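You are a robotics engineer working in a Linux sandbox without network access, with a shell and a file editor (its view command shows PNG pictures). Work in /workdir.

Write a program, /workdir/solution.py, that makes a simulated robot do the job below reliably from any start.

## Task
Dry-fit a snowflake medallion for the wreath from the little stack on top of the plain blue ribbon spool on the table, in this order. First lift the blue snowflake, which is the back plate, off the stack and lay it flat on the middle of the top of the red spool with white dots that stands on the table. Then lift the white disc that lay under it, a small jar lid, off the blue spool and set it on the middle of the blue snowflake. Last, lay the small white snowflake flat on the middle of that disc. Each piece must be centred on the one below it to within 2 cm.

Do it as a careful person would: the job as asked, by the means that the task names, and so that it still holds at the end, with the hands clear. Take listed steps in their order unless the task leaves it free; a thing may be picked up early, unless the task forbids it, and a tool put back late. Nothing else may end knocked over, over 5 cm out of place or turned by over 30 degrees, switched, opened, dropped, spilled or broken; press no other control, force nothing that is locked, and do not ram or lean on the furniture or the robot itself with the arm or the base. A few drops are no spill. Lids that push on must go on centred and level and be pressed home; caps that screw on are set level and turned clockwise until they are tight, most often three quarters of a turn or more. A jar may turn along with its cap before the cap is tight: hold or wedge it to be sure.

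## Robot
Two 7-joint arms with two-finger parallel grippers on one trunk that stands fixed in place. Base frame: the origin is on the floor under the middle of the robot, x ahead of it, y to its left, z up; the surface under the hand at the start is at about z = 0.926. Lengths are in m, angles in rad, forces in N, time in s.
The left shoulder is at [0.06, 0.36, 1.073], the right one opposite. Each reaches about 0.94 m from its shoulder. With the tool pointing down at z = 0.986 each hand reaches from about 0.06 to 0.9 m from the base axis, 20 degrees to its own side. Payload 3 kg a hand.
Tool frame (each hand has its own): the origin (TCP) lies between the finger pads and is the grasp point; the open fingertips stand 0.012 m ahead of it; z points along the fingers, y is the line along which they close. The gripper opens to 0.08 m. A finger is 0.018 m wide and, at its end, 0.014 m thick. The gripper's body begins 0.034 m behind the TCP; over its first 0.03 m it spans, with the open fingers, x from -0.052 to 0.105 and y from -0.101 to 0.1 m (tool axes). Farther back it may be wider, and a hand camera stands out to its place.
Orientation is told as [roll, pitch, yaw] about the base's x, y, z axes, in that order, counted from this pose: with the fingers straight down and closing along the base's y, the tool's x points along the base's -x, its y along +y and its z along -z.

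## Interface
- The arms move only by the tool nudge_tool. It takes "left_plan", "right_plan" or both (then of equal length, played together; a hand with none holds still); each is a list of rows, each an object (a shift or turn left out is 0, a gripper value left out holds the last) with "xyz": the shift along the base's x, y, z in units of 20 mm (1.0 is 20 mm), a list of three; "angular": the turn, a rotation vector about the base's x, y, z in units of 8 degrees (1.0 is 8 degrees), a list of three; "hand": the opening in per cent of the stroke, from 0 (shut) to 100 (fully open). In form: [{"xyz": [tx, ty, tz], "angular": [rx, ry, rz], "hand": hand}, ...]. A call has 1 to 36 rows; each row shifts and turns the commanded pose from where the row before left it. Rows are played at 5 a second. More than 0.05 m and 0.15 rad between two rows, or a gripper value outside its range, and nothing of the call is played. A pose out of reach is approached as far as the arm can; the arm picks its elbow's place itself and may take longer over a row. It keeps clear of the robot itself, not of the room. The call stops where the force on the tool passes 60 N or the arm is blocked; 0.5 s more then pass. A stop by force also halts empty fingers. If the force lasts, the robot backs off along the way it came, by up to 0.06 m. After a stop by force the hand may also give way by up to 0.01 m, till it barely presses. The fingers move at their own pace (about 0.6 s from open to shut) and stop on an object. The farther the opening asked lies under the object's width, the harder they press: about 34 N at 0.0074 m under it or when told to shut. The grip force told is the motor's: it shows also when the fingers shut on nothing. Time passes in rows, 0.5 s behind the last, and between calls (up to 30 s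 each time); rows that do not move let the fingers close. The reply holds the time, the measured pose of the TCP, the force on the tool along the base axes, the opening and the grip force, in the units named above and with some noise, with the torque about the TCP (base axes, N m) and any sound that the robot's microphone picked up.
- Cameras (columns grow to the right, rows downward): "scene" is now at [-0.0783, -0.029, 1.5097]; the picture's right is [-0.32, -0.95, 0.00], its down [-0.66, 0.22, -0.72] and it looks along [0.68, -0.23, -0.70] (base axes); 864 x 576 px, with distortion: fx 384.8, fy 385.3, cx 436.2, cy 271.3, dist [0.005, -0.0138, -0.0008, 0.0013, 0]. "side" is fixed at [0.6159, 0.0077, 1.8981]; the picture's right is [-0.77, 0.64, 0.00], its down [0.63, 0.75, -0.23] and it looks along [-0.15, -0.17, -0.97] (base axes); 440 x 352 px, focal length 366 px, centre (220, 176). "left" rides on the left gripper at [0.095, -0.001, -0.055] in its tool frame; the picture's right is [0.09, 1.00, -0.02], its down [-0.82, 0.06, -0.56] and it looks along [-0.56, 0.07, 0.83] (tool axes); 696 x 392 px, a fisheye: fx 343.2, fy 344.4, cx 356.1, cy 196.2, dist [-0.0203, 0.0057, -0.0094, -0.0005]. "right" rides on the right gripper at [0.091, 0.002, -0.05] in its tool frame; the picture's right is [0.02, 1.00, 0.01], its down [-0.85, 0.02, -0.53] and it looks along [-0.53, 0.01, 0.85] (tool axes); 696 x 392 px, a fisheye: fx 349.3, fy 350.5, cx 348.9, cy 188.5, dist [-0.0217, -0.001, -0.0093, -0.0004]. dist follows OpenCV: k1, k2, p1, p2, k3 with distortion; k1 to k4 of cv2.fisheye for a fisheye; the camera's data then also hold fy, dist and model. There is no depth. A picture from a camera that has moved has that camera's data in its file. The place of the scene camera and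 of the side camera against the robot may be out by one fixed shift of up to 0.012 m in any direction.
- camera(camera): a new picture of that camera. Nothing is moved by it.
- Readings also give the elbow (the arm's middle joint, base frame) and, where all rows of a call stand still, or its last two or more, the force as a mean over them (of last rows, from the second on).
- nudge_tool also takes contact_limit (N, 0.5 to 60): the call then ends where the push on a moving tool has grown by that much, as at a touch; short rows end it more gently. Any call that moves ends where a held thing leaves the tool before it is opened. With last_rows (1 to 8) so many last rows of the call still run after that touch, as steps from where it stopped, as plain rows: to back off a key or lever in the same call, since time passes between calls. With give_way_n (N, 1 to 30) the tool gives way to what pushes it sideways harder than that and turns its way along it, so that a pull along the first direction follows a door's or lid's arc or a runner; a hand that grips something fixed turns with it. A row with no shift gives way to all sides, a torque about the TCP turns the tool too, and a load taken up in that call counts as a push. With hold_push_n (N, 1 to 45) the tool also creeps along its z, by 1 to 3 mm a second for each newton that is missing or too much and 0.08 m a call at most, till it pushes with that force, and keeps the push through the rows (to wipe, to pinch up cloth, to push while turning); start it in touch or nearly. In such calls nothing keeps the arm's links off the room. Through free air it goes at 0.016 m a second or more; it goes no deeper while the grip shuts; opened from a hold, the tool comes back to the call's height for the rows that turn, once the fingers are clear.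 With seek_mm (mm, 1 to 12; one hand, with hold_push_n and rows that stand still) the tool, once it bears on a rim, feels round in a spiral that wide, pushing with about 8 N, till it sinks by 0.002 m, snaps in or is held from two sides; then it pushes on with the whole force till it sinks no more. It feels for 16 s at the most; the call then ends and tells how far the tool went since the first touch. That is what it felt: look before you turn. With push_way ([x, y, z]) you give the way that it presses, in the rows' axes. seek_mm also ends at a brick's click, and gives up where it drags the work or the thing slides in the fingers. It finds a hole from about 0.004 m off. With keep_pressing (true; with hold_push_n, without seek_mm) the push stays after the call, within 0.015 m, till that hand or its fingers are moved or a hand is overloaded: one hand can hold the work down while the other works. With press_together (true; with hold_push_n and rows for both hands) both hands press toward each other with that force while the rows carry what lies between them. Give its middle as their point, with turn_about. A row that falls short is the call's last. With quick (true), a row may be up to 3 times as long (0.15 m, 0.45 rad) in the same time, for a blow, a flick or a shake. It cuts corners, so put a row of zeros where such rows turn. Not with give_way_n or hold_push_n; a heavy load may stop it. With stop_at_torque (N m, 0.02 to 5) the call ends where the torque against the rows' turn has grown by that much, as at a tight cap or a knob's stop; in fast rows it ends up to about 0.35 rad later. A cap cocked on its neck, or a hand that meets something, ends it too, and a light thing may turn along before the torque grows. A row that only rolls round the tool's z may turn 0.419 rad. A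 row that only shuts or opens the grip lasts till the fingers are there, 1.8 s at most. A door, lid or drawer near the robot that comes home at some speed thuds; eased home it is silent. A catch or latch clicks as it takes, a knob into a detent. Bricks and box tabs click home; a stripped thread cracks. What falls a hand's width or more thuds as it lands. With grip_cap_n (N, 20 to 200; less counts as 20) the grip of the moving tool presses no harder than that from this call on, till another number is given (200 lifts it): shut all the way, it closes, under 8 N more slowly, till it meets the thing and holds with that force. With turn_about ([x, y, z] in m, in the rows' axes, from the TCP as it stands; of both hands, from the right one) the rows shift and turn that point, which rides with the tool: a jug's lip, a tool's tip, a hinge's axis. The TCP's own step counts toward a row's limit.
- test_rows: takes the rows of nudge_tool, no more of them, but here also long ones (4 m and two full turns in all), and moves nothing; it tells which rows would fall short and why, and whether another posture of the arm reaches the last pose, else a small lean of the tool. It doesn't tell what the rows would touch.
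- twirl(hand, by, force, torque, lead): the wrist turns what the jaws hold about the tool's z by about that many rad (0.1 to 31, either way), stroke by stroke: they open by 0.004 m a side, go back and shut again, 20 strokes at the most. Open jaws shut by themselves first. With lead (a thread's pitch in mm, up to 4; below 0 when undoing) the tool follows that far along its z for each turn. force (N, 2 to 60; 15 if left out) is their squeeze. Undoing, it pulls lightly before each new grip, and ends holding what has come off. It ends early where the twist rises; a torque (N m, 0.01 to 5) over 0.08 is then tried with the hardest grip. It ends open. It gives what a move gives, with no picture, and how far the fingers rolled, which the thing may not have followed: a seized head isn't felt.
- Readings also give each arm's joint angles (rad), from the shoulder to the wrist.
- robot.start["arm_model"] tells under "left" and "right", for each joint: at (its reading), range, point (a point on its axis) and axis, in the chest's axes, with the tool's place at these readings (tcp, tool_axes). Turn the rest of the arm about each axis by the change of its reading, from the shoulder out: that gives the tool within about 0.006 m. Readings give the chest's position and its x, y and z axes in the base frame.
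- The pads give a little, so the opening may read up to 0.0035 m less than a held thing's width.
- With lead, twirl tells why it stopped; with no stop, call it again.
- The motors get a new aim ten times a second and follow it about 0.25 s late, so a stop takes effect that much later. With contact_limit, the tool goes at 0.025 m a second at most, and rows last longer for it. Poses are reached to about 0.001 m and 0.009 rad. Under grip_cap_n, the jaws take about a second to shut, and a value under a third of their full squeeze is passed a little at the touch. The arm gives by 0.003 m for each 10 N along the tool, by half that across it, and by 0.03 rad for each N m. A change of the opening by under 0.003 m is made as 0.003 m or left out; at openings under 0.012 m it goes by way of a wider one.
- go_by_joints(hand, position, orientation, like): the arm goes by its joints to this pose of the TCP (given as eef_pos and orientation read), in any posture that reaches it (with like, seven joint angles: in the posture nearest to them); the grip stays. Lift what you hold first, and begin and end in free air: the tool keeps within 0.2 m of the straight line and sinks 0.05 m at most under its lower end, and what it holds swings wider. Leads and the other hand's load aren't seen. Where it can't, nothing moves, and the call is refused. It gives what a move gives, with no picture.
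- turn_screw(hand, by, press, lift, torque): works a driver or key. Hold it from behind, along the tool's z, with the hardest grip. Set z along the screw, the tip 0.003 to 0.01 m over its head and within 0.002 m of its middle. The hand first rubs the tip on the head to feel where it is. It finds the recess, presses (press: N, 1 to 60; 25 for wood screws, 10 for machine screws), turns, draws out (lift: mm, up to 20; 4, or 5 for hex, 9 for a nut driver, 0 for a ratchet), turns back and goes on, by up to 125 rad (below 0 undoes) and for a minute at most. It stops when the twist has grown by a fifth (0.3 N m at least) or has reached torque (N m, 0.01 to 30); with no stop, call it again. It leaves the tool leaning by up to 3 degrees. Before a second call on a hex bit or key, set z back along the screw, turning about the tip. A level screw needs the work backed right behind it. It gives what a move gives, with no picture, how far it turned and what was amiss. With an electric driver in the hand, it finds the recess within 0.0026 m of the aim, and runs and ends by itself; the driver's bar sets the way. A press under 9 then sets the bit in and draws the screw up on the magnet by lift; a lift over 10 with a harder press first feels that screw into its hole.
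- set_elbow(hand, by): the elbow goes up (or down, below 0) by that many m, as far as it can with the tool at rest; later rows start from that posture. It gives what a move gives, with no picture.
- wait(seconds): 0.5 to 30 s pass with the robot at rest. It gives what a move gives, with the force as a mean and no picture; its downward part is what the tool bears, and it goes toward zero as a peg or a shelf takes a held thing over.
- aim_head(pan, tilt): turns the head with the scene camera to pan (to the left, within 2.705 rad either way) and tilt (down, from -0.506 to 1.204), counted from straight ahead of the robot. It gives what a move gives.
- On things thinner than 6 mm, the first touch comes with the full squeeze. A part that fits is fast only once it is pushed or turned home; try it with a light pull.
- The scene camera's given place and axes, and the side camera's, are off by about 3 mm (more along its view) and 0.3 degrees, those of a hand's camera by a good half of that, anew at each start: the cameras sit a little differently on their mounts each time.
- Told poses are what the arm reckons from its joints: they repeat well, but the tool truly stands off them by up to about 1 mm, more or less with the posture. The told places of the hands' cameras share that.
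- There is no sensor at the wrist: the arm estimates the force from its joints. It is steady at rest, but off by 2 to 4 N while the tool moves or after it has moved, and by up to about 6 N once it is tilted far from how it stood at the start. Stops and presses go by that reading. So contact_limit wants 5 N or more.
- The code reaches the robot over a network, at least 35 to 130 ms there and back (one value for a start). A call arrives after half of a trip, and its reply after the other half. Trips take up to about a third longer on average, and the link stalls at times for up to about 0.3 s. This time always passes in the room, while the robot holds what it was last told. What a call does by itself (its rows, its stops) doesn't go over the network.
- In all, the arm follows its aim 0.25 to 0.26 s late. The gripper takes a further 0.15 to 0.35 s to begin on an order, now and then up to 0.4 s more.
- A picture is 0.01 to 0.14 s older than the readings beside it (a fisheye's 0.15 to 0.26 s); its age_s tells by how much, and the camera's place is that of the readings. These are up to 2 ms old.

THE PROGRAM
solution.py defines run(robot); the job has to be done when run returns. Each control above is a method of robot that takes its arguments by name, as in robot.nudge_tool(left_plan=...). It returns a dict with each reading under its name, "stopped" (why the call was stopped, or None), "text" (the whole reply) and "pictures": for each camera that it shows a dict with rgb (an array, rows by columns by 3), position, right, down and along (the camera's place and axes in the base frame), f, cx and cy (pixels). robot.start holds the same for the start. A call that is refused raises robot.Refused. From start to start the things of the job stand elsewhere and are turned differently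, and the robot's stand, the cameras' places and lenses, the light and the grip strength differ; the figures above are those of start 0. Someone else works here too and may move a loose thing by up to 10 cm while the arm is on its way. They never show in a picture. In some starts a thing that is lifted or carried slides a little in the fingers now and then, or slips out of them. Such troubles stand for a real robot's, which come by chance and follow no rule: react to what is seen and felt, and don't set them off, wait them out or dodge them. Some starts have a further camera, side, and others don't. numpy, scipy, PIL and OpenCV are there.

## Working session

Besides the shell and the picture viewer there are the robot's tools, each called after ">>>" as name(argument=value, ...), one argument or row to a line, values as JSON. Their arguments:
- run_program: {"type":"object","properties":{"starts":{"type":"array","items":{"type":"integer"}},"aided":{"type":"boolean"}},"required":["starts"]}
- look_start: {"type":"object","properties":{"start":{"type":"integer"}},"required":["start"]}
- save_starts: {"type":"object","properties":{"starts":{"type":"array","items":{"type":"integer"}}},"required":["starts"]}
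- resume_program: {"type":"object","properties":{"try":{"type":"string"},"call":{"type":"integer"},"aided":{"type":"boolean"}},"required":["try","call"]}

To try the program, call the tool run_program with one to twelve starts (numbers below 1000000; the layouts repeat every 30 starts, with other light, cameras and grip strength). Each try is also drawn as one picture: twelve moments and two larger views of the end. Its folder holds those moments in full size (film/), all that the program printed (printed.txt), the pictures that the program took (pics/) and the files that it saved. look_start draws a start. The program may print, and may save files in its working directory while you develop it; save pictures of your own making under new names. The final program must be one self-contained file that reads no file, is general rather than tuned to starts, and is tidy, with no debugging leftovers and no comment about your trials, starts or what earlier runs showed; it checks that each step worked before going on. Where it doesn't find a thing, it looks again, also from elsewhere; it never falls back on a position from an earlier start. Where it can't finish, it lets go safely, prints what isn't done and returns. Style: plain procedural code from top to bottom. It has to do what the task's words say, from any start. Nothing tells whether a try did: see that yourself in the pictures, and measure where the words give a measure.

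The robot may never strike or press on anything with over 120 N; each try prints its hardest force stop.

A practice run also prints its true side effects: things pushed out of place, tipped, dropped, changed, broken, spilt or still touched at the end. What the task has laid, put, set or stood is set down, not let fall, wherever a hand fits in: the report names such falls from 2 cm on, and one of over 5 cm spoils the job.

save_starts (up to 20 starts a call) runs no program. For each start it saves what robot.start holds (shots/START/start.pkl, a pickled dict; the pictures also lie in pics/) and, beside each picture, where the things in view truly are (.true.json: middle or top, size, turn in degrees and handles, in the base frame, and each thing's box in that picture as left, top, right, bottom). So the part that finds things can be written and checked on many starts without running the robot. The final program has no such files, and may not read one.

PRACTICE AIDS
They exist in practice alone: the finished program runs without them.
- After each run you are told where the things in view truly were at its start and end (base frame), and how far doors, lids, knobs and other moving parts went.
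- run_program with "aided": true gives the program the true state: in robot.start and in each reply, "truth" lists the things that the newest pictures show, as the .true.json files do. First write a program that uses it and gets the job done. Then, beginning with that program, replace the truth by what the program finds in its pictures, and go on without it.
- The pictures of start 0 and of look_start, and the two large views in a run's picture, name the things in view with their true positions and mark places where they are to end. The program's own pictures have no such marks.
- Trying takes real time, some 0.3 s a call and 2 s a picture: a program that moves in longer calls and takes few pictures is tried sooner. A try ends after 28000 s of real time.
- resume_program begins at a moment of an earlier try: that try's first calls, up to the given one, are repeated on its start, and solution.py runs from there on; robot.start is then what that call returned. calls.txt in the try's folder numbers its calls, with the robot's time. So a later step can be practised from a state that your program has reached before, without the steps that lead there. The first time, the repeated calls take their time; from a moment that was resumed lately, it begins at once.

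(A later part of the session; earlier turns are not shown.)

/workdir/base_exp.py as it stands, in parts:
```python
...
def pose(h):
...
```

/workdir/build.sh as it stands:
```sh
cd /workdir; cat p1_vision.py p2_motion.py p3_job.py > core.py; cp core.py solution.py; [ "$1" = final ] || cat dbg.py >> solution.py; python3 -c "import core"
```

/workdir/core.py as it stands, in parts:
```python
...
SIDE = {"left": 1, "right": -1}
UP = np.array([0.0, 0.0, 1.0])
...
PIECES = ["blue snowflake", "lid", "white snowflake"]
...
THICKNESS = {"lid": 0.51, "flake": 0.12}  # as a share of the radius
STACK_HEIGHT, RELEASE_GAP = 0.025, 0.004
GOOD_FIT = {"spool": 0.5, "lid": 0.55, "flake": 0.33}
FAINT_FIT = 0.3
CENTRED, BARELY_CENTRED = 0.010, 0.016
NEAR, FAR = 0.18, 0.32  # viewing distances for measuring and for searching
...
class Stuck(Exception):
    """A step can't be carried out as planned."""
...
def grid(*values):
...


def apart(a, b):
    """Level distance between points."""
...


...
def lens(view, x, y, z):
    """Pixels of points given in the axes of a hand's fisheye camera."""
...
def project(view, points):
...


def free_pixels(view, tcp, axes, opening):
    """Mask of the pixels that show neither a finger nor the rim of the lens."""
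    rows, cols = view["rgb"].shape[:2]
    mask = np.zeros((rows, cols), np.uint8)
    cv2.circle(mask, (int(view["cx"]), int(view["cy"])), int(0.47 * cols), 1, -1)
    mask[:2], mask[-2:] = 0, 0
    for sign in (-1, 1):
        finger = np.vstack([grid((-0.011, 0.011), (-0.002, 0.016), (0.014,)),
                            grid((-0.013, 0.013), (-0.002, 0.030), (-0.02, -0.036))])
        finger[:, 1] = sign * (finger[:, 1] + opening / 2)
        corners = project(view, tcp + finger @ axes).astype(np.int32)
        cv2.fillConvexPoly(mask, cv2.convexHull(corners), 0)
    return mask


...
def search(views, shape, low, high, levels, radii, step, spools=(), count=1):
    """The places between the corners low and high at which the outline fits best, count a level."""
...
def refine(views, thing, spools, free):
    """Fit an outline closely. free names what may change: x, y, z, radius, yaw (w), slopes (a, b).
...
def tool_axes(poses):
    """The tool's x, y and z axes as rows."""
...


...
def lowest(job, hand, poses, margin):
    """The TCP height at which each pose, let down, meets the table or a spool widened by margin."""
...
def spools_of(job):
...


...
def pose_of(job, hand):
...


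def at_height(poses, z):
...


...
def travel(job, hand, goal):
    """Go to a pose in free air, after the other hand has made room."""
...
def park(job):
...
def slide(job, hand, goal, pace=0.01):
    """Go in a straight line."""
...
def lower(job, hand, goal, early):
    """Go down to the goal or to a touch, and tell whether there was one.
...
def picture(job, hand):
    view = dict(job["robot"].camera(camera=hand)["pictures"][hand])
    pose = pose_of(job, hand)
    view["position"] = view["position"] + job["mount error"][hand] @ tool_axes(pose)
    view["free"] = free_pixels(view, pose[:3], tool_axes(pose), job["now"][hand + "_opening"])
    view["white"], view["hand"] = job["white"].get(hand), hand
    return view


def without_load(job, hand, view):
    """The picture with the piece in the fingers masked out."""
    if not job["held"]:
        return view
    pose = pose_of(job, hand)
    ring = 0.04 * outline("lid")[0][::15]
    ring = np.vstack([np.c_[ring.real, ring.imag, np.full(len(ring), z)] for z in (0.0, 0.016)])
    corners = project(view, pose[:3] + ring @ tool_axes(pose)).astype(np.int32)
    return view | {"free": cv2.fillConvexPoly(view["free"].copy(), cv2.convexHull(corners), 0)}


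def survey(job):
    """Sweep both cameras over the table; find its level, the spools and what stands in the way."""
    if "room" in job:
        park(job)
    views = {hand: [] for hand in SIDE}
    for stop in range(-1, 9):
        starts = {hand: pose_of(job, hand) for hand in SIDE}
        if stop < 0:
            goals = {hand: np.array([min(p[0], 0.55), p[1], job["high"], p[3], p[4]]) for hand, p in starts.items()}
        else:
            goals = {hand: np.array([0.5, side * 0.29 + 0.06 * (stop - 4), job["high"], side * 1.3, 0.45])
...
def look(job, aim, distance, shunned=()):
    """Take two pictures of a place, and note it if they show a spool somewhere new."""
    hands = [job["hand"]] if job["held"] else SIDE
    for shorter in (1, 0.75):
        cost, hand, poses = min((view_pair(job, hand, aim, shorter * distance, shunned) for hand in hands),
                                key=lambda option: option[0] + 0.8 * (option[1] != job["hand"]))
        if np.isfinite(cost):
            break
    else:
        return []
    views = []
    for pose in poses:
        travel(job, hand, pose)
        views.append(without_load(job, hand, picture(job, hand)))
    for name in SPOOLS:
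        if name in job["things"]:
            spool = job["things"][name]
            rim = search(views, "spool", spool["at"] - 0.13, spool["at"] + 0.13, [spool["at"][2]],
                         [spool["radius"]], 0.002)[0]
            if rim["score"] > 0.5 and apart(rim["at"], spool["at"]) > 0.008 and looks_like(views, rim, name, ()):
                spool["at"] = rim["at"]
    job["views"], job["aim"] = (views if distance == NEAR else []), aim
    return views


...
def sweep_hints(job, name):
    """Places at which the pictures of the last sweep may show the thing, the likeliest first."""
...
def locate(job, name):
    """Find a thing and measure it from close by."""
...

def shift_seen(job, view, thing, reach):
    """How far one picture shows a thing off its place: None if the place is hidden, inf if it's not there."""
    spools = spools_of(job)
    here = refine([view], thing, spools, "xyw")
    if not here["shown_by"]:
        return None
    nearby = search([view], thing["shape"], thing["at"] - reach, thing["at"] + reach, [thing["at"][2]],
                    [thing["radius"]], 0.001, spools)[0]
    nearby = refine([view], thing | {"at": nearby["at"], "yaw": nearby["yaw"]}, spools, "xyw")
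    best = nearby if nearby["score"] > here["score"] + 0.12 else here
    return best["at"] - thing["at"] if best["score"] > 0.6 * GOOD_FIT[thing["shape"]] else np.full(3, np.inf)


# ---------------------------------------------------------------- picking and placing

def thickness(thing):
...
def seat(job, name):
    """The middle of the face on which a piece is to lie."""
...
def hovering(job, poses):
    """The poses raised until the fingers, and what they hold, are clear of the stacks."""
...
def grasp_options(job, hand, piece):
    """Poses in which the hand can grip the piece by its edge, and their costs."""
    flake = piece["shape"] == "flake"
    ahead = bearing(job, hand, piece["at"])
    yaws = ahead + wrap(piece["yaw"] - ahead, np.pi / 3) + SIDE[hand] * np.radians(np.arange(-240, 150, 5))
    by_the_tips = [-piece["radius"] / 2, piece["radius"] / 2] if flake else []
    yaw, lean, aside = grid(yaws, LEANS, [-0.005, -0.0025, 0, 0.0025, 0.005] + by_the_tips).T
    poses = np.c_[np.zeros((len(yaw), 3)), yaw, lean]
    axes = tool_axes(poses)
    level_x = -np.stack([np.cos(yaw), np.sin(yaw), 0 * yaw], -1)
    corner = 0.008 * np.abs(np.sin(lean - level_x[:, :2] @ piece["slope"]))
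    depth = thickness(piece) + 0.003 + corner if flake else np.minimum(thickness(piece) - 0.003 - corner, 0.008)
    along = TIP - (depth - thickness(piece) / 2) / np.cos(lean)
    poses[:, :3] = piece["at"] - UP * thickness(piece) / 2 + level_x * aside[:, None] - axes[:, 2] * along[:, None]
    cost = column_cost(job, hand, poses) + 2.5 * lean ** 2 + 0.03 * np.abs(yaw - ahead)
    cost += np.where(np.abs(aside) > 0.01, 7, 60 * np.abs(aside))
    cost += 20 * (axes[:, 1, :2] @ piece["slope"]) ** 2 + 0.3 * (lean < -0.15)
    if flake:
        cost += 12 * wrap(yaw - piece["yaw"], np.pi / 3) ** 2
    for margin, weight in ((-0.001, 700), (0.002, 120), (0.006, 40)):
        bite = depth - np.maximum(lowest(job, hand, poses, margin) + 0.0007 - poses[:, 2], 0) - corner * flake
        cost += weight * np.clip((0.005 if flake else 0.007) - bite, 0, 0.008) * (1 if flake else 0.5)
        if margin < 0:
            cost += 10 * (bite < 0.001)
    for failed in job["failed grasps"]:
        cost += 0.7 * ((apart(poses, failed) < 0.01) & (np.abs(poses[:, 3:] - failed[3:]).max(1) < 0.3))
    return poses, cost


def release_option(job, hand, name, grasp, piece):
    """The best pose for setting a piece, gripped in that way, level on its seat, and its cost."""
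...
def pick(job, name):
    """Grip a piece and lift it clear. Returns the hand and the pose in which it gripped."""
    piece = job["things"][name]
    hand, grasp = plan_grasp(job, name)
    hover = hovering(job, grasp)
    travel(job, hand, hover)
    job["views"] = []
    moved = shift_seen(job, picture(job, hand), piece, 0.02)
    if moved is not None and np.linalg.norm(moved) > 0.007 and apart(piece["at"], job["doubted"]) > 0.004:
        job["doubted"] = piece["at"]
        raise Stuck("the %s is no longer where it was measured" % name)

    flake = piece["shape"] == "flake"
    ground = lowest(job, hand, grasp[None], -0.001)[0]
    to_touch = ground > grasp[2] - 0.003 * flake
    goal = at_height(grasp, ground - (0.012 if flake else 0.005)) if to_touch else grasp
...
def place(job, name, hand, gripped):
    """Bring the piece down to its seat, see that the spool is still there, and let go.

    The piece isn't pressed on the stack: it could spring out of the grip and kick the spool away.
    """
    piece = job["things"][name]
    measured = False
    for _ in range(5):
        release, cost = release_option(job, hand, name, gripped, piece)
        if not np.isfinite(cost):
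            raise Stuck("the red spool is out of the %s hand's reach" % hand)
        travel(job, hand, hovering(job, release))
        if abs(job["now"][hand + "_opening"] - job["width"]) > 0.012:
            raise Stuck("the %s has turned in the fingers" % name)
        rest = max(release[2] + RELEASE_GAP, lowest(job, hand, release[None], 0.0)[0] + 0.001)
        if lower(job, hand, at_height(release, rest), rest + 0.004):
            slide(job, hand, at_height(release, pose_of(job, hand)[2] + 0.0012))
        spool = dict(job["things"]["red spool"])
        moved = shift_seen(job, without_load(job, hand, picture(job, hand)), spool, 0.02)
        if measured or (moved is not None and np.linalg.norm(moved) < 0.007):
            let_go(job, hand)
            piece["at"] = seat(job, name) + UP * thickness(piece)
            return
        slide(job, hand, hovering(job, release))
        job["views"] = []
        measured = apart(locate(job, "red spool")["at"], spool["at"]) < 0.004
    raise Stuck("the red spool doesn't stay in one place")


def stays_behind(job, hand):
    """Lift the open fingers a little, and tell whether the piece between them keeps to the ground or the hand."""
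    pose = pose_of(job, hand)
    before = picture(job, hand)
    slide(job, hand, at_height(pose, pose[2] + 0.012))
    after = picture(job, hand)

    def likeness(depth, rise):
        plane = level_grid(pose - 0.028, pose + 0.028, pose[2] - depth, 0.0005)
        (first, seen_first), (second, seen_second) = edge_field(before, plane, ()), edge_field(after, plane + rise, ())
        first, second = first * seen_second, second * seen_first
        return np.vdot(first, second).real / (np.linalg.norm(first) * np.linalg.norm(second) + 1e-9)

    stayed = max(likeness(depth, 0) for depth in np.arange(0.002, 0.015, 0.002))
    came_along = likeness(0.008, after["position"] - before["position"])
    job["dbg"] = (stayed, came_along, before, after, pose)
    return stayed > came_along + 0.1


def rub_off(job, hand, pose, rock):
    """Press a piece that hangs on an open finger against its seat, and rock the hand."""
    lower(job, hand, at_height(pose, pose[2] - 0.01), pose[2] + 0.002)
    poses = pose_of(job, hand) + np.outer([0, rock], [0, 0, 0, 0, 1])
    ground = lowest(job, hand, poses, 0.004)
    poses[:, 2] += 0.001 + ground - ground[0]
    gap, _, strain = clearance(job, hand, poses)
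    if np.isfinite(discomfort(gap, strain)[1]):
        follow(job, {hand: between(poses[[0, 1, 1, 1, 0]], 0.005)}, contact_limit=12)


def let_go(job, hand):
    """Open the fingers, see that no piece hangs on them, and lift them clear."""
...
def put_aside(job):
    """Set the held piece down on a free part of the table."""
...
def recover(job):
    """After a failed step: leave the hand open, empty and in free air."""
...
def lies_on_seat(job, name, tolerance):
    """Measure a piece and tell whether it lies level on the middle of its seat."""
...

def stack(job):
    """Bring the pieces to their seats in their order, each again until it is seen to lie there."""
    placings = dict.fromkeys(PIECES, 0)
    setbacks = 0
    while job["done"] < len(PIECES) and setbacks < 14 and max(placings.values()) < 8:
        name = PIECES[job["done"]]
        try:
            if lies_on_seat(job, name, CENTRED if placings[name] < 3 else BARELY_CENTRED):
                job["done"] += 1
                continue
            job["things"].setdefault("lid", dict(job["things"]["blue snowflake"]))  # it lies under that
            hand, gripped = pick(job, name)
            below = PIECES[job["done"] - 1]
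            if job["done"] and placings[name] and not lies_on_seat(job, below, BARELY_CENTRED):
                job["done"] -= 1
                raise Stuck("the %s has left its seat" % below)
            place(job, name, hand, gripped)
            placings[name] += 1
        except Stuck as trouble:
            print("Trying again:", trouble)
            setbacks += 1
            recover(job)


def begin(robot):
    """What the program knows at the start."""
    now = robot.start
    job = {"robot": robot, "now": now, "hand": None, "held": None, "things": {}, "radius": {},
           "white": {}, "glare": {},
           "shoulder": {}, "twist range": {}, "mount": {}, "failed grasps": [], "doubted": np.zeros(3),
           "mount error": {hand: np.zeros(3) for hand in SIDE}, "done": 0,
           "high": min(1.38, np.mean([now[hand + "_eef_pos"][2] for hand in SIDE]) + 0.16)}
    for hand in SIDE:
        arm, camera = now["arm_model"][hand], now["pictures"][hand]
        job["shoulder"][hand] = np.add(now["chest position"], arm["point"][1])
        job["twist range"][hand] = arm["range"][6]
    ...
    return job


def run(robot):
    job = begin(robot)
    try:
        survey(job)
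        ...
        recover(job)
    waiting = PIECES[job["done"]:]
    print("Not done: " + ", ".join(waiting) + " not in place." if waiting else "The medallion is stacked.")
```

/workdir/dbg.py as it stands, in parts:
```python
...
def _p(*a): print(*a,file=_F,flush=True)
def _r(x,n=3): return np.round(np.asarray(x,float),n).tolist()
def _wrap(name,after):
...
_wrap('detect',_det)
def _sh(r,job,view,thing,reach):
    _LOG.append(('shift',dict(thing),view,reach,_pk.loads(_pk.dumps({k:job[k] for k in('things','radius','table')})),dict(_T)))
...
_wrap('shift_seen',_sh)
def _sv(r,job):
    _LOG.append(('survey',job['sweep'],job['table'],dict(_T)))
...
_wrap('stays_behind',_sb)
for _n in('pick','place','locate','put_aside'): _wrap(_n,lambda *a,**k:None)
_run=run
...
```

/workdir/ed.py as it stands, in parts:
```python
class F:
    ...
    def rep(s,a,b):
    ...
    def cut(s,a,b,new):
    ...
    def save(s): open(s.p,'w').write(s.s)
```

```bash
cd /workdir && cat ed.py && python3 - <<'E'
from ed import F
f=F('p3_job.py')
# picture: mask the load in one place
f.cut('def without_load(job, hand, view):','def survey(job):','')
f.rep('''    view["free"] = free_pixels(view, pose[:3], tool_axes(pose), job["now"][hand + "_opening"])
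''','''    view["free"] = free_pixels(view, pose[:3], tool_axes(pose), job["now"][hand + "_opening"], job["held"])
''')
f.rep('''    hands = [job["hand"]] if job["held"] else SIDE
''','')
f.rep("shunned) for hand in hands),","shunned) for hand in SIDE),")
f.rep("views.append(without_load(job, hand, picture(job, hand)))","views.append(picture(job, hand))")
f.rep('''    if not job["held"]:
        survey(job)
        yield from ((hint, NEAR) for hint in sweep_hints(job, name))
''','''    survey(job)
    yield from ((hint, NEAR) for hint in sweep_hints(job, name))
''')
f.cut('def shift_seen(job, view, thing, reach):','# ---------------------------------------------------------------- picking and placing','''def check_place(job, hand, name):
    """Raise if a new picture doesn't show a thing where it was measured, unless it was measured there twice."""
    thing, spools, views = job["things"][name], spools_of(job), [picture(job, hand)]
    here = refine(views, thing, spools, "xyw")
    if not here["shown_by"] or (name in job["doubted"] and apart(thing["at"], job["doubted"][name]) < 0.004):
        return
    nearby = search(views, thing["shape"], thing["at"] - 0.02, thing["at"] + 0.02, [thing["at"][2]],
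                    [thing["radius"]], 0.001, spools)[0]
    nearby = refine(views, thing | {"at": nearby["at"], "yaw": nearby["yaw"]}, spools, "xyw")
    best = nearby if nearby["score"] > here["score"] + 0.12 else here
    if best["score"] < CONFIRMING_FIT or apart(best["at"], thing["at"]) > 0.007:
        job["doubted"][name] = thing["at"]
        raise Stuck("the %s isn't seen where it was measured" % name)


''')
f.cut('''    moved = shift_seen(job, picture(job, hand), piece, 0.02)''','''
    flake = piece["shape"] == "flake"
    ground =''','''    check_place(job, hand, name)
''')
f.cut('''    measured = False
    for _ in range(5):''','def stays_behind(job, hand):','''    release, cost = release_option(job, hand, name, gripped, piece)
    if not np.isfinite(cost):
        raise Stuck("the red spool is out of the %s hand's reach" % hand)
    travel(job, hand, hovering(job, release))
    if abs(job["now"][hand + "_opening"] - job["width"]) > 0.012:
        raise Stuck("the %s has turned in the fingers" % name)
    rest = max(release[2] + RELEASE_GAP, lowest(job, hand, release[None], 0.0)[0] + 0.001)
    if lower(job, hand, at_height(release, rest), rest + 0.004):
        slide(job, hand, at_height(release, pose_of(job, hand)[2] + 0.0012))
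    check_place(job, hand, "red spool")
    let_go(job, hand)
    piece["at"] = seat(job, name) + UP * thickness(piece)


''')
f.rep("np.arange(0.002, 0.015, 0.002))","np.arange(0.002, 0.017, 0.002))")
f.rep("at_height(pose, pose[2] - 0.01), pose[2] + 0.002)","at_height(pose, pose[2] - RELEASE_GAP - 0.006), pose[2] + 0.002)")
f.cut('def stack(job):','def begin(robot):','''def transfer(job, name, tries):
    """Take a piece to its seat and tell whether it is seen to lie there. tries counts the earlier attempts."""
    piece = locate(job, name)
    job["things"].setdefault("lid", dict(piece))  # it starts under the first piece
    covers_seat = apart(piece["at"], job["things"]["red spool"]["at"]) < 0.06
    if tries and not covers_seat:
        locate(job, "red spool")
        if job["done"] and not lies_on_seat(job, PIECES[job["done"] - 1], BARELY_CENTRED):
            job["done"] -= 1
            raise Stuck("the %s has left its seat" % PIECES[job["done"]])
    hand, gripped = pick(job, name)
    if covers_seat and tries % 3 == 2:
        put_aside(job)  # so that the next attempt sees what lies under it
        return False
    place(job, name, hand, gripped)
    return lies_on_seat(job, name, CENTRED if tries < 3 else BARELY_CENTRED)


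def stack(job):
    """Bring the pieces to their seats in their order, each again until it is seen to lie there."""
    tries = dict.fromkeys(PIECES, 0)
    while job["done"] < len(PIECES) and max(tries.values()) < 12:
        name = PIECES[job["done"]]
        try:
            if transfer(job, name, tries[name]):
                job["done"] += 1
        except Stuck as trouble:
            print("Trying again:", trouble)
            recover(job)
        tries[name] += 1


''')
f.rep('"doubted": np.zeros(3)','"doubted": {}')
f.cut('''        stack(job)
        park(job)''','''    waiting =''','''        stack(job)
    except Stuck as trouble:
        print("Stopped:", trouble)
    try:
        if job["held"]:
            recover(job)
        park(job)
    except Stuck as trouble:
        print("The hand isn't parked:", trouble)
''')
f.save()
f=F('p1_vision.py')
f.rep('''def free_pixels(view, tcp, axes, opening):
    """Mask of the pixels that show neither a finger nor the rim of the lens."""''','''def free_pixels(view, tcp, axes, opening, loaded):
    """Mask of the pixels that show neither the fingers, nor their load, nor the rim of the lens."""''')
f.cut('''    for sign in (-1, 1):
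        finger = np.vstack''','''    return mask
''','''    finger = np.vstack([grid((-0.011, 0.011), (-0.002, 0.016), (0.014,)),
                        grid((-0.013, 0.013), (-0.002, 0.030), (-0.02, -0.036))]) + [0, opening / 2, 0]
    load = np.array([(0.04 * np.cos(a), 0.04 * np.sin(a), z) for a in np.arange(12) * np.pi / 6 for z in (0, 0.016)])
    for body in [finger, finger * [1, -1, 1]] + ([load] if loaded else []):
        corners = project(view, tcp + body @ axes).astype(np.int32)
        cv2.fillConvexPoly(mask, cv2.convexHull(corners), 0)
''')
f.rep("FAINT_FIT = 0.3\n","FAINT_FIT, CONFIRMING_FIT = 0.3, 0.41\n")
f.rep("STACK_HEIGHT, RELEASE_GAP = 0.025, 0.004","STACK_HEIGHT, RELEASE_GAP = 0.025, 0.005")
f.save()
f=F('dbg.py')
f.cut("def _sh(r,job,view,thing,reach):","def _sv(r,job):",'''_V=[None]; _R=[]
_wrap('picture',lambda r,job,hand:_V.__setitem__(0,r))
_wrap('refine',lambda r,*a:(_R.append(r),len(_R)>4 and _R.pop(0)))
_cp=check_place
def check_place(job,hand,name):
    thing=dict(job['things'][name]); _R.clear()
    try: _cp(job,hand,name)
    finally:
        _LOG.append(('shift',thing,_V[0],0.02,_pk.loads(_pk.dumps({k:job[k] for k in('things','radius','table')})),dict(_T)))
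        _p('   shift#%d'%(len(_LOG)-1),name,'held' if job['held'] else '',[(_r((x['at']-thing['at'])[:2]*1000,1),_r(x['score'],2)) for x in _R])
''')
f.rep("('pick','place','locate','put_aside')","('transfer','put_aside')")
f.save()
E
bash build.sh; grep -n "without_load\|shift_seen" p*.py dbg.py; python3 -m pyflakes core.py 2>/dev/null; sed -n '/^def check_place/,/^def thickness/p;/^def pick/,$p' p3_job.py
```

```text
class F:
    def __init__(s,p): s.p=p; s.s=open(p).read()
    def rep(s,a,b):
        assert s.s.count(a)==1,(a,s.s.count(a)); s.s=s.s.replace(a,b)
    def cut(s,a,b,new):
        i=s.s.index(a); j=s.s.index(b,i) if b else len(s.s); s.s=s.s[:i]+new+s.s[j:]
    def save(s): open(s.p,'w').write(s.s)
def check_place(job, hand, name):
    """Raise if a new picture doesn't show a thing where it was measured, unless it was measured there twice."""
    thing, spools, views = job["things"][name], spools_of(job), [picture(job, hand)]
    here = refine(views, thing, spools, "xyw")
    if not here["shown_by"] or (name in job["doubted"] and apart(thing["at"], job["doubted"][name]) < 0.004):
        return
    nearby = search(views, thing["shape"], thing["at"] - 0.02, thing["at"] + 0.02, [thing["at"][2]],
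                    [thing["radius"]], 0.001, spools)[0]
    nearby = refine(views, thing | {"at": nearby["at"], "yaw": nearby["yaw"]}, spools, "xyw")
    best = nearby if nearby["score"] > here["score"] + 0.12 else here
    if best["score"] < CONFIRMING_FIT or apart(best["at"], thing["at"]) > 0.007:
        job["doubted"][name] = thing["at"]
        raise Stuck("the %s isn't seen where it was measured" % name)


# ---------------------------------------------------------------- picking and placing

def thickness(thing):
def pick(job, name):
    """Grip a piece and lift it clear. Returns the hand and the pose in which it gripped."""
    piece = job["things"][name]
    hand, grasp = plan_grasp(job, name)
    hover = hovering(job, grasp)
    travel(job, hand, hover)
    job["views"] = []
    check_place(job, hand, name)

    flake = piece["shape"] == "flake"
    ground = lowest(job, hand, grasp[None], -0.001)[0]
    to_touch = ground > grasp[2] - 0.003 * flake
    goal = at_height(grasp, ground - (0.012 if flake else 0.005)) if to_touch else grasp
    early = max(ground, grasp[2]) + 0.005
    if lower(job, hand, goal, early) and flake and pose_of(job, hand)[2] < early:
        # Nearer to the snowflake the fingers may get further down, as beside the edge of a mat.
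        set_opening(job, hand, 1.8 * piece["radius"])
        lower(job, hand, goal, early)
    gripped = pose_of(job, hand)
    least = (1.4 if flake else 1.7) * piece["radius"]
    closed = gripped[2] < early + 0.002 and set_opening(job, hand, least, then=0)
    width = job["now"][hand + "_opening"]
    if not (closed and least < width < 2 * piece["radius"] + 0.005):
        job["failed grasps"].append(grasp)
        raise Stuck("the fingers didn't close on the %s" % name)
    job["held"], job["width"] = name, width
    slide(job, hand, hover)
    check_load(job, hand)
    return hand, gripped


def place(job, name, hand, gripped):
    """Bring the piece down to its seat, see that the spool is still there, and let go.

    The piece isn't pressed on the stack: it could spring out of the grip and kick the spool away.
    """
    piece = job["things"][name]
    release, cost = release_option(job, hand, name, gripped, piece)
    if not np.isfinite(cost):
        raise Stuck("the red spool is out of the %s hand's reach" % hand)
    travel(job, hand, hovering(job, release))
    if abs(job["now"][hand + "_opening"] - job["width"]) > 0.012:
        raise Stuck("the %s has turned in the fingers" % name)
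    rest = max(release[2] + RELEASE_GAP, lowest(job, hand, release[None], 0.0)[0] + 0.001)
    if lower(job, hand, at_height(release, rest), rest + 0.004):
        slide(job, hand, at_height(release, pose_of(job, hand)[2] + 0.0012))
    check_place(job, hand, "red spool")
    let_go(job, hand)
    piece["at"] = seat(job, name) + UP * thickness(piece)


def stays_behind(job, hand):
    """Lift the open fingers a little, and tell whether the piece between them keeps to the ground or the hand."""
    pose = pose_of(job, hand)
    before = picture(job, hand)
    slide(job, hand, at_height(pose, pose[2] + 0.012))
    after = picture(job, hand)

    def likeness(depth, rise):
        plane = level_grid(pose - 0.028, pose + 0.028, pose[2] - depth, 0.0005)
        (first, seen_first), (second, seen_second) = edge_field(before, plane, ()), edge_field(after, plane + rise, ())
        first, second = first * seen_second, second * seen_first
        return np.vdot(first, second).real / (np.linalg.norm(first) * np.linalg.norm(second) + 1e-9)

    stayed = max(likeness(depth, 0) for depth in np.arange(0.002, 0.017, 0.002))
    came_along = likeness(0.008, after["position"] - before["position"])
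    job["dbg"] = (stayed, came_along, before, after, pose)
    return stayed > came_along + 0.1


def rub_off(job, hand, pose, rock):
    """Press a piece that hangs on an open finger against its seat, and rock the hand."""
    lower(job, hand, at_height(pose, pose[2] - RELEASE_GAP - 0.006), pose[2] + 0.002)
    poses = pose_of(job, hand) + np.outer([0, rock], [0, 0, 0, 0, 1])
    ground = lowest(job, hand, poses, 0.004)
    poses[:, 2] += 0.001 + ground - ground[0]
    gap, _, strain = clearance(job, hand, poses)
    if np.isfinite(discomfort(gap, strain)[1]):
        follow(job, {hand: between(poses[[0, 1, 1, 1, 0]], 0.005)}, contact_limit=12)


def let_go(job, hand):
    """Open the fingers, see that no piece hangs on them, and lift them clear."""
    was_held, job["held"], job["views"] = job["held"], None, []
    pose = pose_of(job, hand)
    set_opening(job, hand, max(job["now"][hand + "_opening"] + 0.009, 0.05))
    for rock in (0.4, -0.4, 0.5, -0.5, 0.6) if was_held else ():
        if stays_behind(job, hand):
            break
        rub_off(job, hand, pose, rock)
    if clearance(job, hand, pose[None])[1][0] < 0.008:
        slide(job, hand, hovering(job, pose))
    set_opening(job, hand, STROKE)


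def put_aside(job):
    """Set the held piece down on a free part of the table."""
    hand, name = job["hand"], job["held"]
    now = pose_of(job, hand)
    slide(job, hand, hovering(job, at_height(now, now[2] - 0.03)))
    x, y, turn = grid(np.arange(0.42, 0.7, 0.02), np.arange(-0.2, 0.21, 0.02), (-1, -0.5, 0, 0.5, 1)).T
    poses = np.c_[x, y, np.full(len(x), job["table"] + TIP), now[3] + turn, np.full(len(x), now[4])]
    cost = column_cost(job, hand, poses) + apart(poses, now) + 2 * np.abs(y) + 0.1 * np.abs(turn)
    for other, thing in job["things"].items():
        cost += 5 * (other != name) * (apart(poses, thing["at"]) < thing["radius"] + 0.12)
    spot = poses[np.argmin(cost)]
    travel(job, hand, hovering(job, spot))
    lower(job, hand, at_height(spot, spot[2] - 0.012), spot[2] + 0.012)
    job["things"][name]["at"] = np.array([*spot[:2], job["table"]])
    let_go(job, hand)


def recover(job):
    """After a failed step: leave the hand open, empty and in free air."""
    try:
        if job["held"]:
            put_aside(job)
    except Stuck as trouble:
        print("While setting it aside:", trouble)
        if job["held"]:
            pose = pose_of(job, job["hand"])
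            follow(job, {job["hand"]: between([pose, at_height(pose, job["table"])], 0.004)}, contact_limit=8)
            job["things"][job["held"]]["at"] = pose_of(job, job["hand"])[:3]
    if job["hand"]:
        let_go(job, job["hand"])


# ---------------------------------------------------------------- the job

def lies_on_seat(job, name, tolerance):
    """Measure a piece and tell whether it lies level on the middle of its seat."""
    piece = locate(job, name)
    if apart(piece["at"], job["things"]["red spool"]["at"]) > 0.06:
        return False
    spool = locate(job, "red spool")
    piece["off centre"] = (piece["at"] - spool["at"])[:2]
    miss = piece["at"] - UP * thickness(piece) - seat(job, name)
    return np.linalg.norm(miss[:2]) < tolerance and abs(miss[2]) < 0.007 and np.linalg.norm(piece["slope"]) < 0.2


def transfer(job, name, tries):
    """Take a piece to its seat and tell whether it is seen to lie there. tries counts the earlier attempts."""
    piece = locate(job, name)
    job["things"].setdefault("lid", dict(piece))  # it starts under the first piece
    covers_seat = apart(piece["at"], job["things"]["red spool"]["at"]) < 0.06
    if tries and not covers_seat:
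        locate(job, "red spool")
        if job["done"] and not lies_on_seat(job, PIECES[job["done"] - 1], BARELY_CENTRED):
            job["done"] -= 1
            raise Stuck("the %s has left its seat" % PIECES[job["done"]])
    hand, gripped = pick(job, name)
    if covers_seat and tries % 3 == 2:
        put_aside(job)  # so that the next attempt sees what lies under it
        return False
    place(job, name, hand, gripped)
    return lies_on_seat(job, name, CENTRED if tries < 3 else BARELY_CENTRED)


def stack(job):
    """Bring the pieces to their seats in their order, each again until it is seen to lie there."""
    tries = dict.fromkeys(PIECES, 0)
    while job["done"] < len(PIECES) and max(tries.values()) < 12:
        name = PIECES[job["done"]]
        try:
            if transfer(job, name, tries[name]):
                job["done"] += 1
        except Stuck as trouble:
            print("Trying again:", trouble)
            recover(job)
        tries[name] += 1


def begin(robot):
    """What the program knows at the start."""
    now = robot.start
    job = {"robot": robot, "now": now, "hand": None, "held": None, "things": {}, "radius": {},
           "white": {}, "glare": {},
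           "shoulder": {}, "twist range": {}, "mount": {}, "failed grasps": [], "doubted": {},
           "mount error": {hand: np.zeros(3) for hand in SIDE}, "done": 0,
           "high": min(1.38, np.mean([now[hand + "_eef_pos"][2] for hand in SIDE]) + 0.16)}
    for hand in SIDE:
        arm, camera = now["arm_model"][hand], now["pictures"][hand]
        job["shoulder"][hand] = np.add(now["chest position"], arm["point"][1])
        job["twist range"][hand] = arm["range"][6]
        axes = Rotation.from_euler("xyz", now[hand + "_orientation"]).as_matrix() * [-1, 1, -1]
        job["mount"][hand] = ((camera["position"] - np.array(now[hand + "_eef_pos"])) @ axes,
                              np.array([camera["right"], camera["down"], camera["along"]]) @ axes)
    return job


def run(robot):
    job = begin(robot)
    try:
        survey(job)
        for hand in ("right", "left"):
            calibrate(job, hand)
        for name in SPOOLS:
            locate(job, name)
        stack(job)
    except Stuck as trouble:
        print("Stopped:", trouble)
    try:
        if job["held"]:
            recover(job)
        park(job)
    except Stuck as trouble:
        print("The hand isn't parked:", trouble)
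    waiting = PIECES[job["done"]:]
    print("Not done: " + ", ".join(waiting) + " not in place." if waiting else "The medallion is stacked.")
```

```bash
cd /workdir && python3 - <<'E'
from ed import F
f=F('p3_job.py')
f.cut('''    covers_seat = apart(piece["at"], job["things"]["red spool"]["at"]) < 0.06''','''    hand, gripped = pick(job, name)
    if covers''','''    spool = locate(job, "red spool") if tries else job["things"]["red spool"]
    covers_seat = apart(piece["at"], spool["at"]) < 0.06
    if tries and job["done"] and not covers_seat and not lies_on_seat(job, PIECES[job["done"] - 1], BARELY_CENTRED):
        job["done"] -= 1
        raise Stuck("the %s has left its seat" % PIECES[job["done"]])
''')
f.save()
E
bash build.sh; cat sim_move.py >> solution.py
```

```text
(no output)
```

>>> run_program(
  starts=[0,4,13,10,17],
  aided=true,
)

```text
start 0: the program ran to its end; ended at 1003 s after 518 calls; force stops 0; side effects: snowflake was dropped, not set down; picture: runs/036_start0/film.png
truly, at the start (base frame, m): blue snowflake ornament middle [0.677, 0.076, 1.016], turned -95.0 degrees; spare dotted ribbon spool middle [0.757, -0.113, 0.965], turned -5.0 degrees; white jar lid middle [0.677, 0.076, 1.008], turned -95.0 degrees; white snowflake ornament middle [0.458, -0.315, 0.928], turned -175.0 degrees; spare plain ribbon spool middle [0.677, 0.076, 0.965], turned -95.0 degrees; red hat mesh square middle [0.687, -0.458, 0.955], its own corners [[0.548, -0.404, 0.994], [0.545, -0.491, 1.01], [0.826, -0.507, 1.013], [0.829, -0.413, 0.995]], 54% lying open; funnel middle [0.413, -0.534, 0.993], turned 127.0 degrees
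truly, at the end (base frame, m): blue snowflake ornament middle [0.758, -0.113, 1.003], turned -95.0 degrees; spare dotted ribbon spool middle [0.757, -0.113, 0.965], turned -5.0 degrees; white jar lid middle [0.759, -0.113, 1.012], turned -125.0 degrees; white snowflake ornament middle [0.912, 0.018, 0.933], turned -140.0 degrees; funnel middle [0.413, -0.534, 0.993], turned 127.0 degrees
truly, parts that move: wire clip jaw turns from 0 (shut) to 30 (open) degrees: -0 at the start, -0 to -0 on the way, -0 at the end
Trying again: the blue snowflake isn't seen where it was measured
Trying again: the red spool isn't seen where it was measured
Trying again: the lid isn't seen where it was measured
Trying again: the red spool isn't seen where it was measured
Trying again: the lid slipped out of the fingers
Trying again: the white snowflake isn't seen where it was measured
Trying again: the red spool isn't seen where it was measured
While setting it aside: the white snowflake slipped out of the fingers
Trying again: the white snowflake is nowhere to be seen
Trying again: the white snowflake is nowhere to be seen
Trying again: no hand can take the white snowflake to the red spool
Trying again: no hand can take the white snowflake to the red spool
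Trying again: no hand can take the white snowflake to the red spool
Trying again: no hand can take the white snowflake to the red spool
Trying again: no hand can take the white snowflake to the red spool
Trying again: no hand can take the white snowflake to the red spool
Trying again: no hand can take the white snowflake to the red spool
Trying again: no hand can take the white snowflake to the red spool
Not done: white snowflake not in place.

start 4: the program ran to its end; ended at 518 s after 283 calls; force stops 0; side effects: none; picture: runs/036_start4/film.png
truly, at the start (base frame, m): blue snowflake ornament middle [0.692, 0.133, 0.972], turned -91.0 degrees; spare dotted ribbon spool middle [0.728, -0.085, 0.923], turned 168.0 degrees; white jar lid middle [0.692, 0.133, 0.964], turned -91.0 degrees; white snowflake ornament middle [0.422, -0.126, 0.888], turned 129.0 degrees; glue bottle middle [0.52, -0.269, 0.976], turned -173.0 degrees; spare plain ribbon spool middle [0.692, 0.133, 0.923], turned -91.0 degrees; red hat mesh square middle [0.732, -0.374, 0.914], its own corners [[0.596, -0.331, 0.951], [0.599, -0.414, 0.966], [0.867, -0.413, 0.969], [0.865, -0.323, 0.952]], 54% lying open; wire clip jaw middle [0.817, 0.52, 0.899], turned to -0.0 degrees (shut 0.0, open 30.0); wire clip middle [0.826, 0.521, 0.9], turned -104.0 degrees; left mouse button middle [0.772, 0.597, 0.913], slid to -0.0 (shut 0.0, open 0.001); wire clip middle [0.817, 0.543, 0.894], turned 72.0 degrees; wire clip jaw middle [0.826, 0.544, 0.894], turned to -0.0 degrees (shut 0.0, open 30.0); cutting mat middle [0.92, 0.23, 0.887], turned -91.0 degrees; scroll wheel middle [0.766, 0.611, 0.91], turned to 0.0 degrees (shut 0.0, open 360.0); right mouse button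 middle [0.77, 0.626, 0.913], slid to -0.0 (shut 0.0, open 0.001); wire clip middle [0.841, 0.562, 0.894], turned 74.0 degrees
truly, at the end (base frame, m): blue snowflake ornament middle [0.733, -0.087, 0.96], turned -149.0 degrees; spare dotted ribbon spool middle [0.728, -0.085, 0.923], turned 168.0 degrees; white jar lid middle [0.731, -0.081, 0.968], turned -166.0 degrees; white snowflake ornament middle [0.73, -0.08, 0.976], turned 129.0 degrees
truly, parts that move: wire clip jaw turns from 0 (shut) to 30 (open) degrees: -0 at the start, -0 to -0 on the way, -0 at the end; left mouse button slides from 0 (shut) to 1 (open) mm: -0 at the start, -0 to -0 on the way, -0 at the end; wire clip jaw turns from 0 (shut) to 30 (open) degrees: -0 at the start, -0 to -0 on the way, -0 at the end; scroll wheel turns from 0 (shut) to 360 (open) degrees: 0 at the start, 0 to 0 on the way, 0 at the end; right mouse button slides from 0 (shut) to 1 (open) mm: -0 at the start, -0 to -0 on the way, -0 at the end
Trying again: the blue snowflake isn't seen where it was measured
Trying again: the red spool isn't seen where it was measured
Trying again: the lid isn't seen where it was measured
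Trying again: the red spool isn't seen where it was measured
Trying again: the white snowflake isn't seen where it was measured
Trying again: the red spool isn't seen where it was measured
The medallion is stacked.

start 13: the program ran to its end; ended at 523 s after 260 calls; force stops 0; side effects: none; picture: runs/036_start13/film.png
truly, at the start (base frame, m): blue snowflake ornament middle [0.7, 0.145, 0.918], turned -90.0 degrees; spare dotted ribbon spool middle [0.788, -0.11, 0.871], turned 54.0 degrees; white jar lid middle [0.7, 0.145, 0.91], turned -90.0 degrees; white snowflake ornament middle [0.55, -0.059, 0.839], turned 174.0 degrees; white mesh roll middle [0.556, 0.201, 0.968], turned -159.0 degrees; spare plain ribbon spool middle [0.7, 0.145, 0.871], turned -90.0 degrees; red hat mesh square middle [0.749, -0.331, 0.863], its own corners [[0.621, -0.294, 0.897], [0.625, -0.371, 0.912], [0.877, -0.364, 0.914], [0.873, -0.281, 0.898]], 54% lying open
truly, at the end (base frame, m): blue snowflake ornament middle [0.791, -0.107, 0.906], turned -124.0 degrees; spare dotted ribbon spool middle [0.788, -0.11, 0.871], turned 54.0 degrees; white jar lid middle [0.79, -0.107, 0.914], turned -141.0 degrees; white snowflake ornament middle [0.79, -0.107, 0.921], turned -156.0 degrees
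Trying again: the blue snowflake isn't seen where it was measured
Trying again: no clear way for the left hand
Trying again: the lid isn't seen where it was measured
Trying again: the red spool is out of the left hand's reach
Trying again: the white snowflake isn't seen where it was measured
Trying again: the red spool isn't seen where it was measured
While setting it aside: the white snowflake slipped out of the fingers
The medallion is stacked.

start 10: the program ran to its end; ended at 518 s after 278 calls; force stops 0; side effects: none; picture: runs/036_start10/film.png
truly, at the start (base frame, m): blue snowflake ornament middle [0.631, -0.098, 0.809], turned -96.0 degrees; spare dotted ribbon spool middle [0.635, -0.277, 0.831], turned -143.0 degrees; white jar lid middle [0.632, -0.06, 0.805], turned -94.0 degrees; white snowflake ornament middle [0.347, -0.065, 0.799], turned -174.0 degrees; spare plain ribbon spool middle [0.637, 0.01, 0.831], turned -94.0 degrees; red hat mesh square middle [0.655, -0.455, 0.823], its own corners [[0.533, -0.411, 0.857], [0.532, -0.487, 0.871], [0.777, -0.495, 0.873], [0.778, -0.414, 0.857]], 54% lying open; wire clip jaw middle [0.764, 0.36, 0.807], turned to -0.0 degrees (shut 0.0, open 30.0); wire clip middle [0.771, 0.361, 0.811], turned -108.0 degrees; left mouse button middle [0.727, 0.431, 0.821], slid to -0.0 (shut 0.0, open 0.001); wire clip middle [0.766, 0.38, 0.804], turned 69.0 degrees; wire clip jaw middle [0.774, 0.381, 0.804], turned to -0.0 degrees (shut 0.0, open 30.0); scroll wheel middle [0.721, 0.444, 0.818], turned to 0.0 degrees (shut 0.0, open 360.0); right mouse button middle [0.726, 0.458, 0.821], slid to -0.0 (shut 0.0, open 0.001); cutting mat middle [0.849, 0.09, 0.798], turned -94.0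 degrees; wire clip middle [0.788, 0.396, 0.804], turned 72.0 degrees; wire clip jaw middle [0.797, 0.397, 0.804], turned to -0.0 degrees (shut 0.0, open 30.0)
truly, at the end (base frame, m): blue snowflake ornament middle [0.635, -0.276, 0.865], turned -86.0 degrees; spare dotted ribbon spool middle [0.635, -0.277, 0.831], turned -143.0 degrees; white jar lid middle [0.635, -0.276, 0.872], turned -37.0 degrees; white snowflake ornament middle [0.635, -0.276, 0.88], turned -174.0 degrees
truly, parts that move: wire clip jaw turns from 0 (shut) to 30 (open) degrees: -0 at the start, -0 to -0 on the way, -0 at the end; left mouse button slides from 0 (shut) to 1 (open) mm: -0 at the start, -0 to -0 on the way, -0 at the end; wire clip jaw turns from 0 (shut) to 30 (open) degrees: -0 at the start, -0 to -0 on the way, -0 at the end; scroll wheel turns from 0 (shut) to 360 (open) degrees: 0 at the start, 0 to 0 on the way, 0 at the end; right mouse button slides from 0 (shut) to 1 (open) mm: -0 at the start, -0 to -0 on the way, -0 at the end; wire clip jaw turns from 0 (shut) to 30 (open) degrees: -0 at the start, -0 to -0 on the way, -0 at the end; wire clip jaw turns from 0 (shut) to 30 (open) degrees: -0 at the start, -0 to -0 on the way, -0 at the end
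Trying again: the blue snowflake isn't seen where it was measured
Trying again: the red spool isn't seen where it was measured
Trying again: the lid isn't seen where it was measured
Trying again: the red spool isn't seen where it was measured
Trying again: the white snowflake isn't seen where it was measured
Trying again: the red spool isn't seen where it was measured
The medallion is stacked.

start 17: the program ran to its end; ended at 522 s after 282 calls; force stops 0; side effects: none; picture: runs/036_start17/film.png
truly, at the start (base frame, m): blue snowflake ornament middle [0.688, 0.087, 0.919], turned -95.0 degrees; spare dotted ribbon spool middle [0.677, -0.084, 0.872], turned -112.0 degrees; white jar lid middle [0.688, 0.087, 0.912], turned -95.0 degrees; white snowflake ornament middle [0.497, -0.093, 0.839], turned 64.0 degrees; white mesh roll middle [0.543, 0.202, 0.964], turned 143.0 degrees; spare plain ribbon spool middle [0.688, 0.087, 0.872], turned -95.0 degrees; red hat mesh square middle [0.695, -0.388, 0.863], its own corners [[0.571, -0.34, 0.897], [0.568, -0.417, 0.912], [0.819, -0.432, 0.914], [0.822, -0.349, 0.898]], 54% lying open; wire clip middle [0.835, 0.442, 0.851], turned -109.0 degrees; wire clip jaw middle [0.828, 0.441, 0.847], turned to -0.0 degrees (shut 0.0, open 30.0); cutting mat middle [0.907, 0.164, 0.838], turned -95.0 degrees; wire clip middle [0.83, 0.461, 0.844], turned 68.0 degrees; wire clip jaw middle [0.838, 0.462, 0.844], turned to -0.0 degrees (shut 0.0, open 30.0); zip tie middle [0.922, 0.071, 0.865]; left mouse button middle [0.792, 0.516, 0.862], slid to -0.0 (shut 0.0, open 0.001); mesh petal middle [0.904, -0.111, 0.862], its own corners [[0.913, -0.036, 0.858], [0.887, -0.181, 0.867], [0.896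, -0.183, 0.872], [0.919, -0.037, 0.858]], 61% lying open; scroll wheel middle [0.787, 0.529, 0.859], turned to 0.0 degrees (shut 0.0, open 360.0)
truly, at the end (base frame, m): blue snowflake ornament middle [0.677, -0.085, 0.908], turned -116.0 degrees; spare dotted ribbon spool middle [0.677, -0.085, 0.872], turned -112.0 degrees; white jar lid middle [0.675, -0.088, 0.916], turned -45.0 degrees; white snowflake ornament middle [0.675, -0.087, 0.923], turned 63.0 degrees
truly, parts that move: wire clip jaw turns from 0 (shut) to 30 (open) degrees: -0 at the start, -0 to -0 on the way, -0 at the end; wire clip jaw turns from 0 (shut) to 30 (open) degrees: -0 at the start, -0 to -0 on the way, -0 at the end; left mouse button slides from 0 (shut) to 1 (open) mm: -0 at the start, -0 to -0 on the way, -0 at the end; scroll wheel turns from 0 (shut) to 360 (open) degrees: 0 at the start, 0 to 0 on the way, 0 at the end
Trying again: the blue snowflake isn't seen where it was measured
Trying again: the red spool isn't seen where it was measured
Trying again: the lid isn't seen where it was measured
Trying again: the red spool isn't seen where it was measured
Trying again: the white snowflake isn't seen where it was measured
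Trying again: the red spool isn't seen where it was measured
Trying again: the white snowflake slipped out of the fingers
The medallion is stacked.
```

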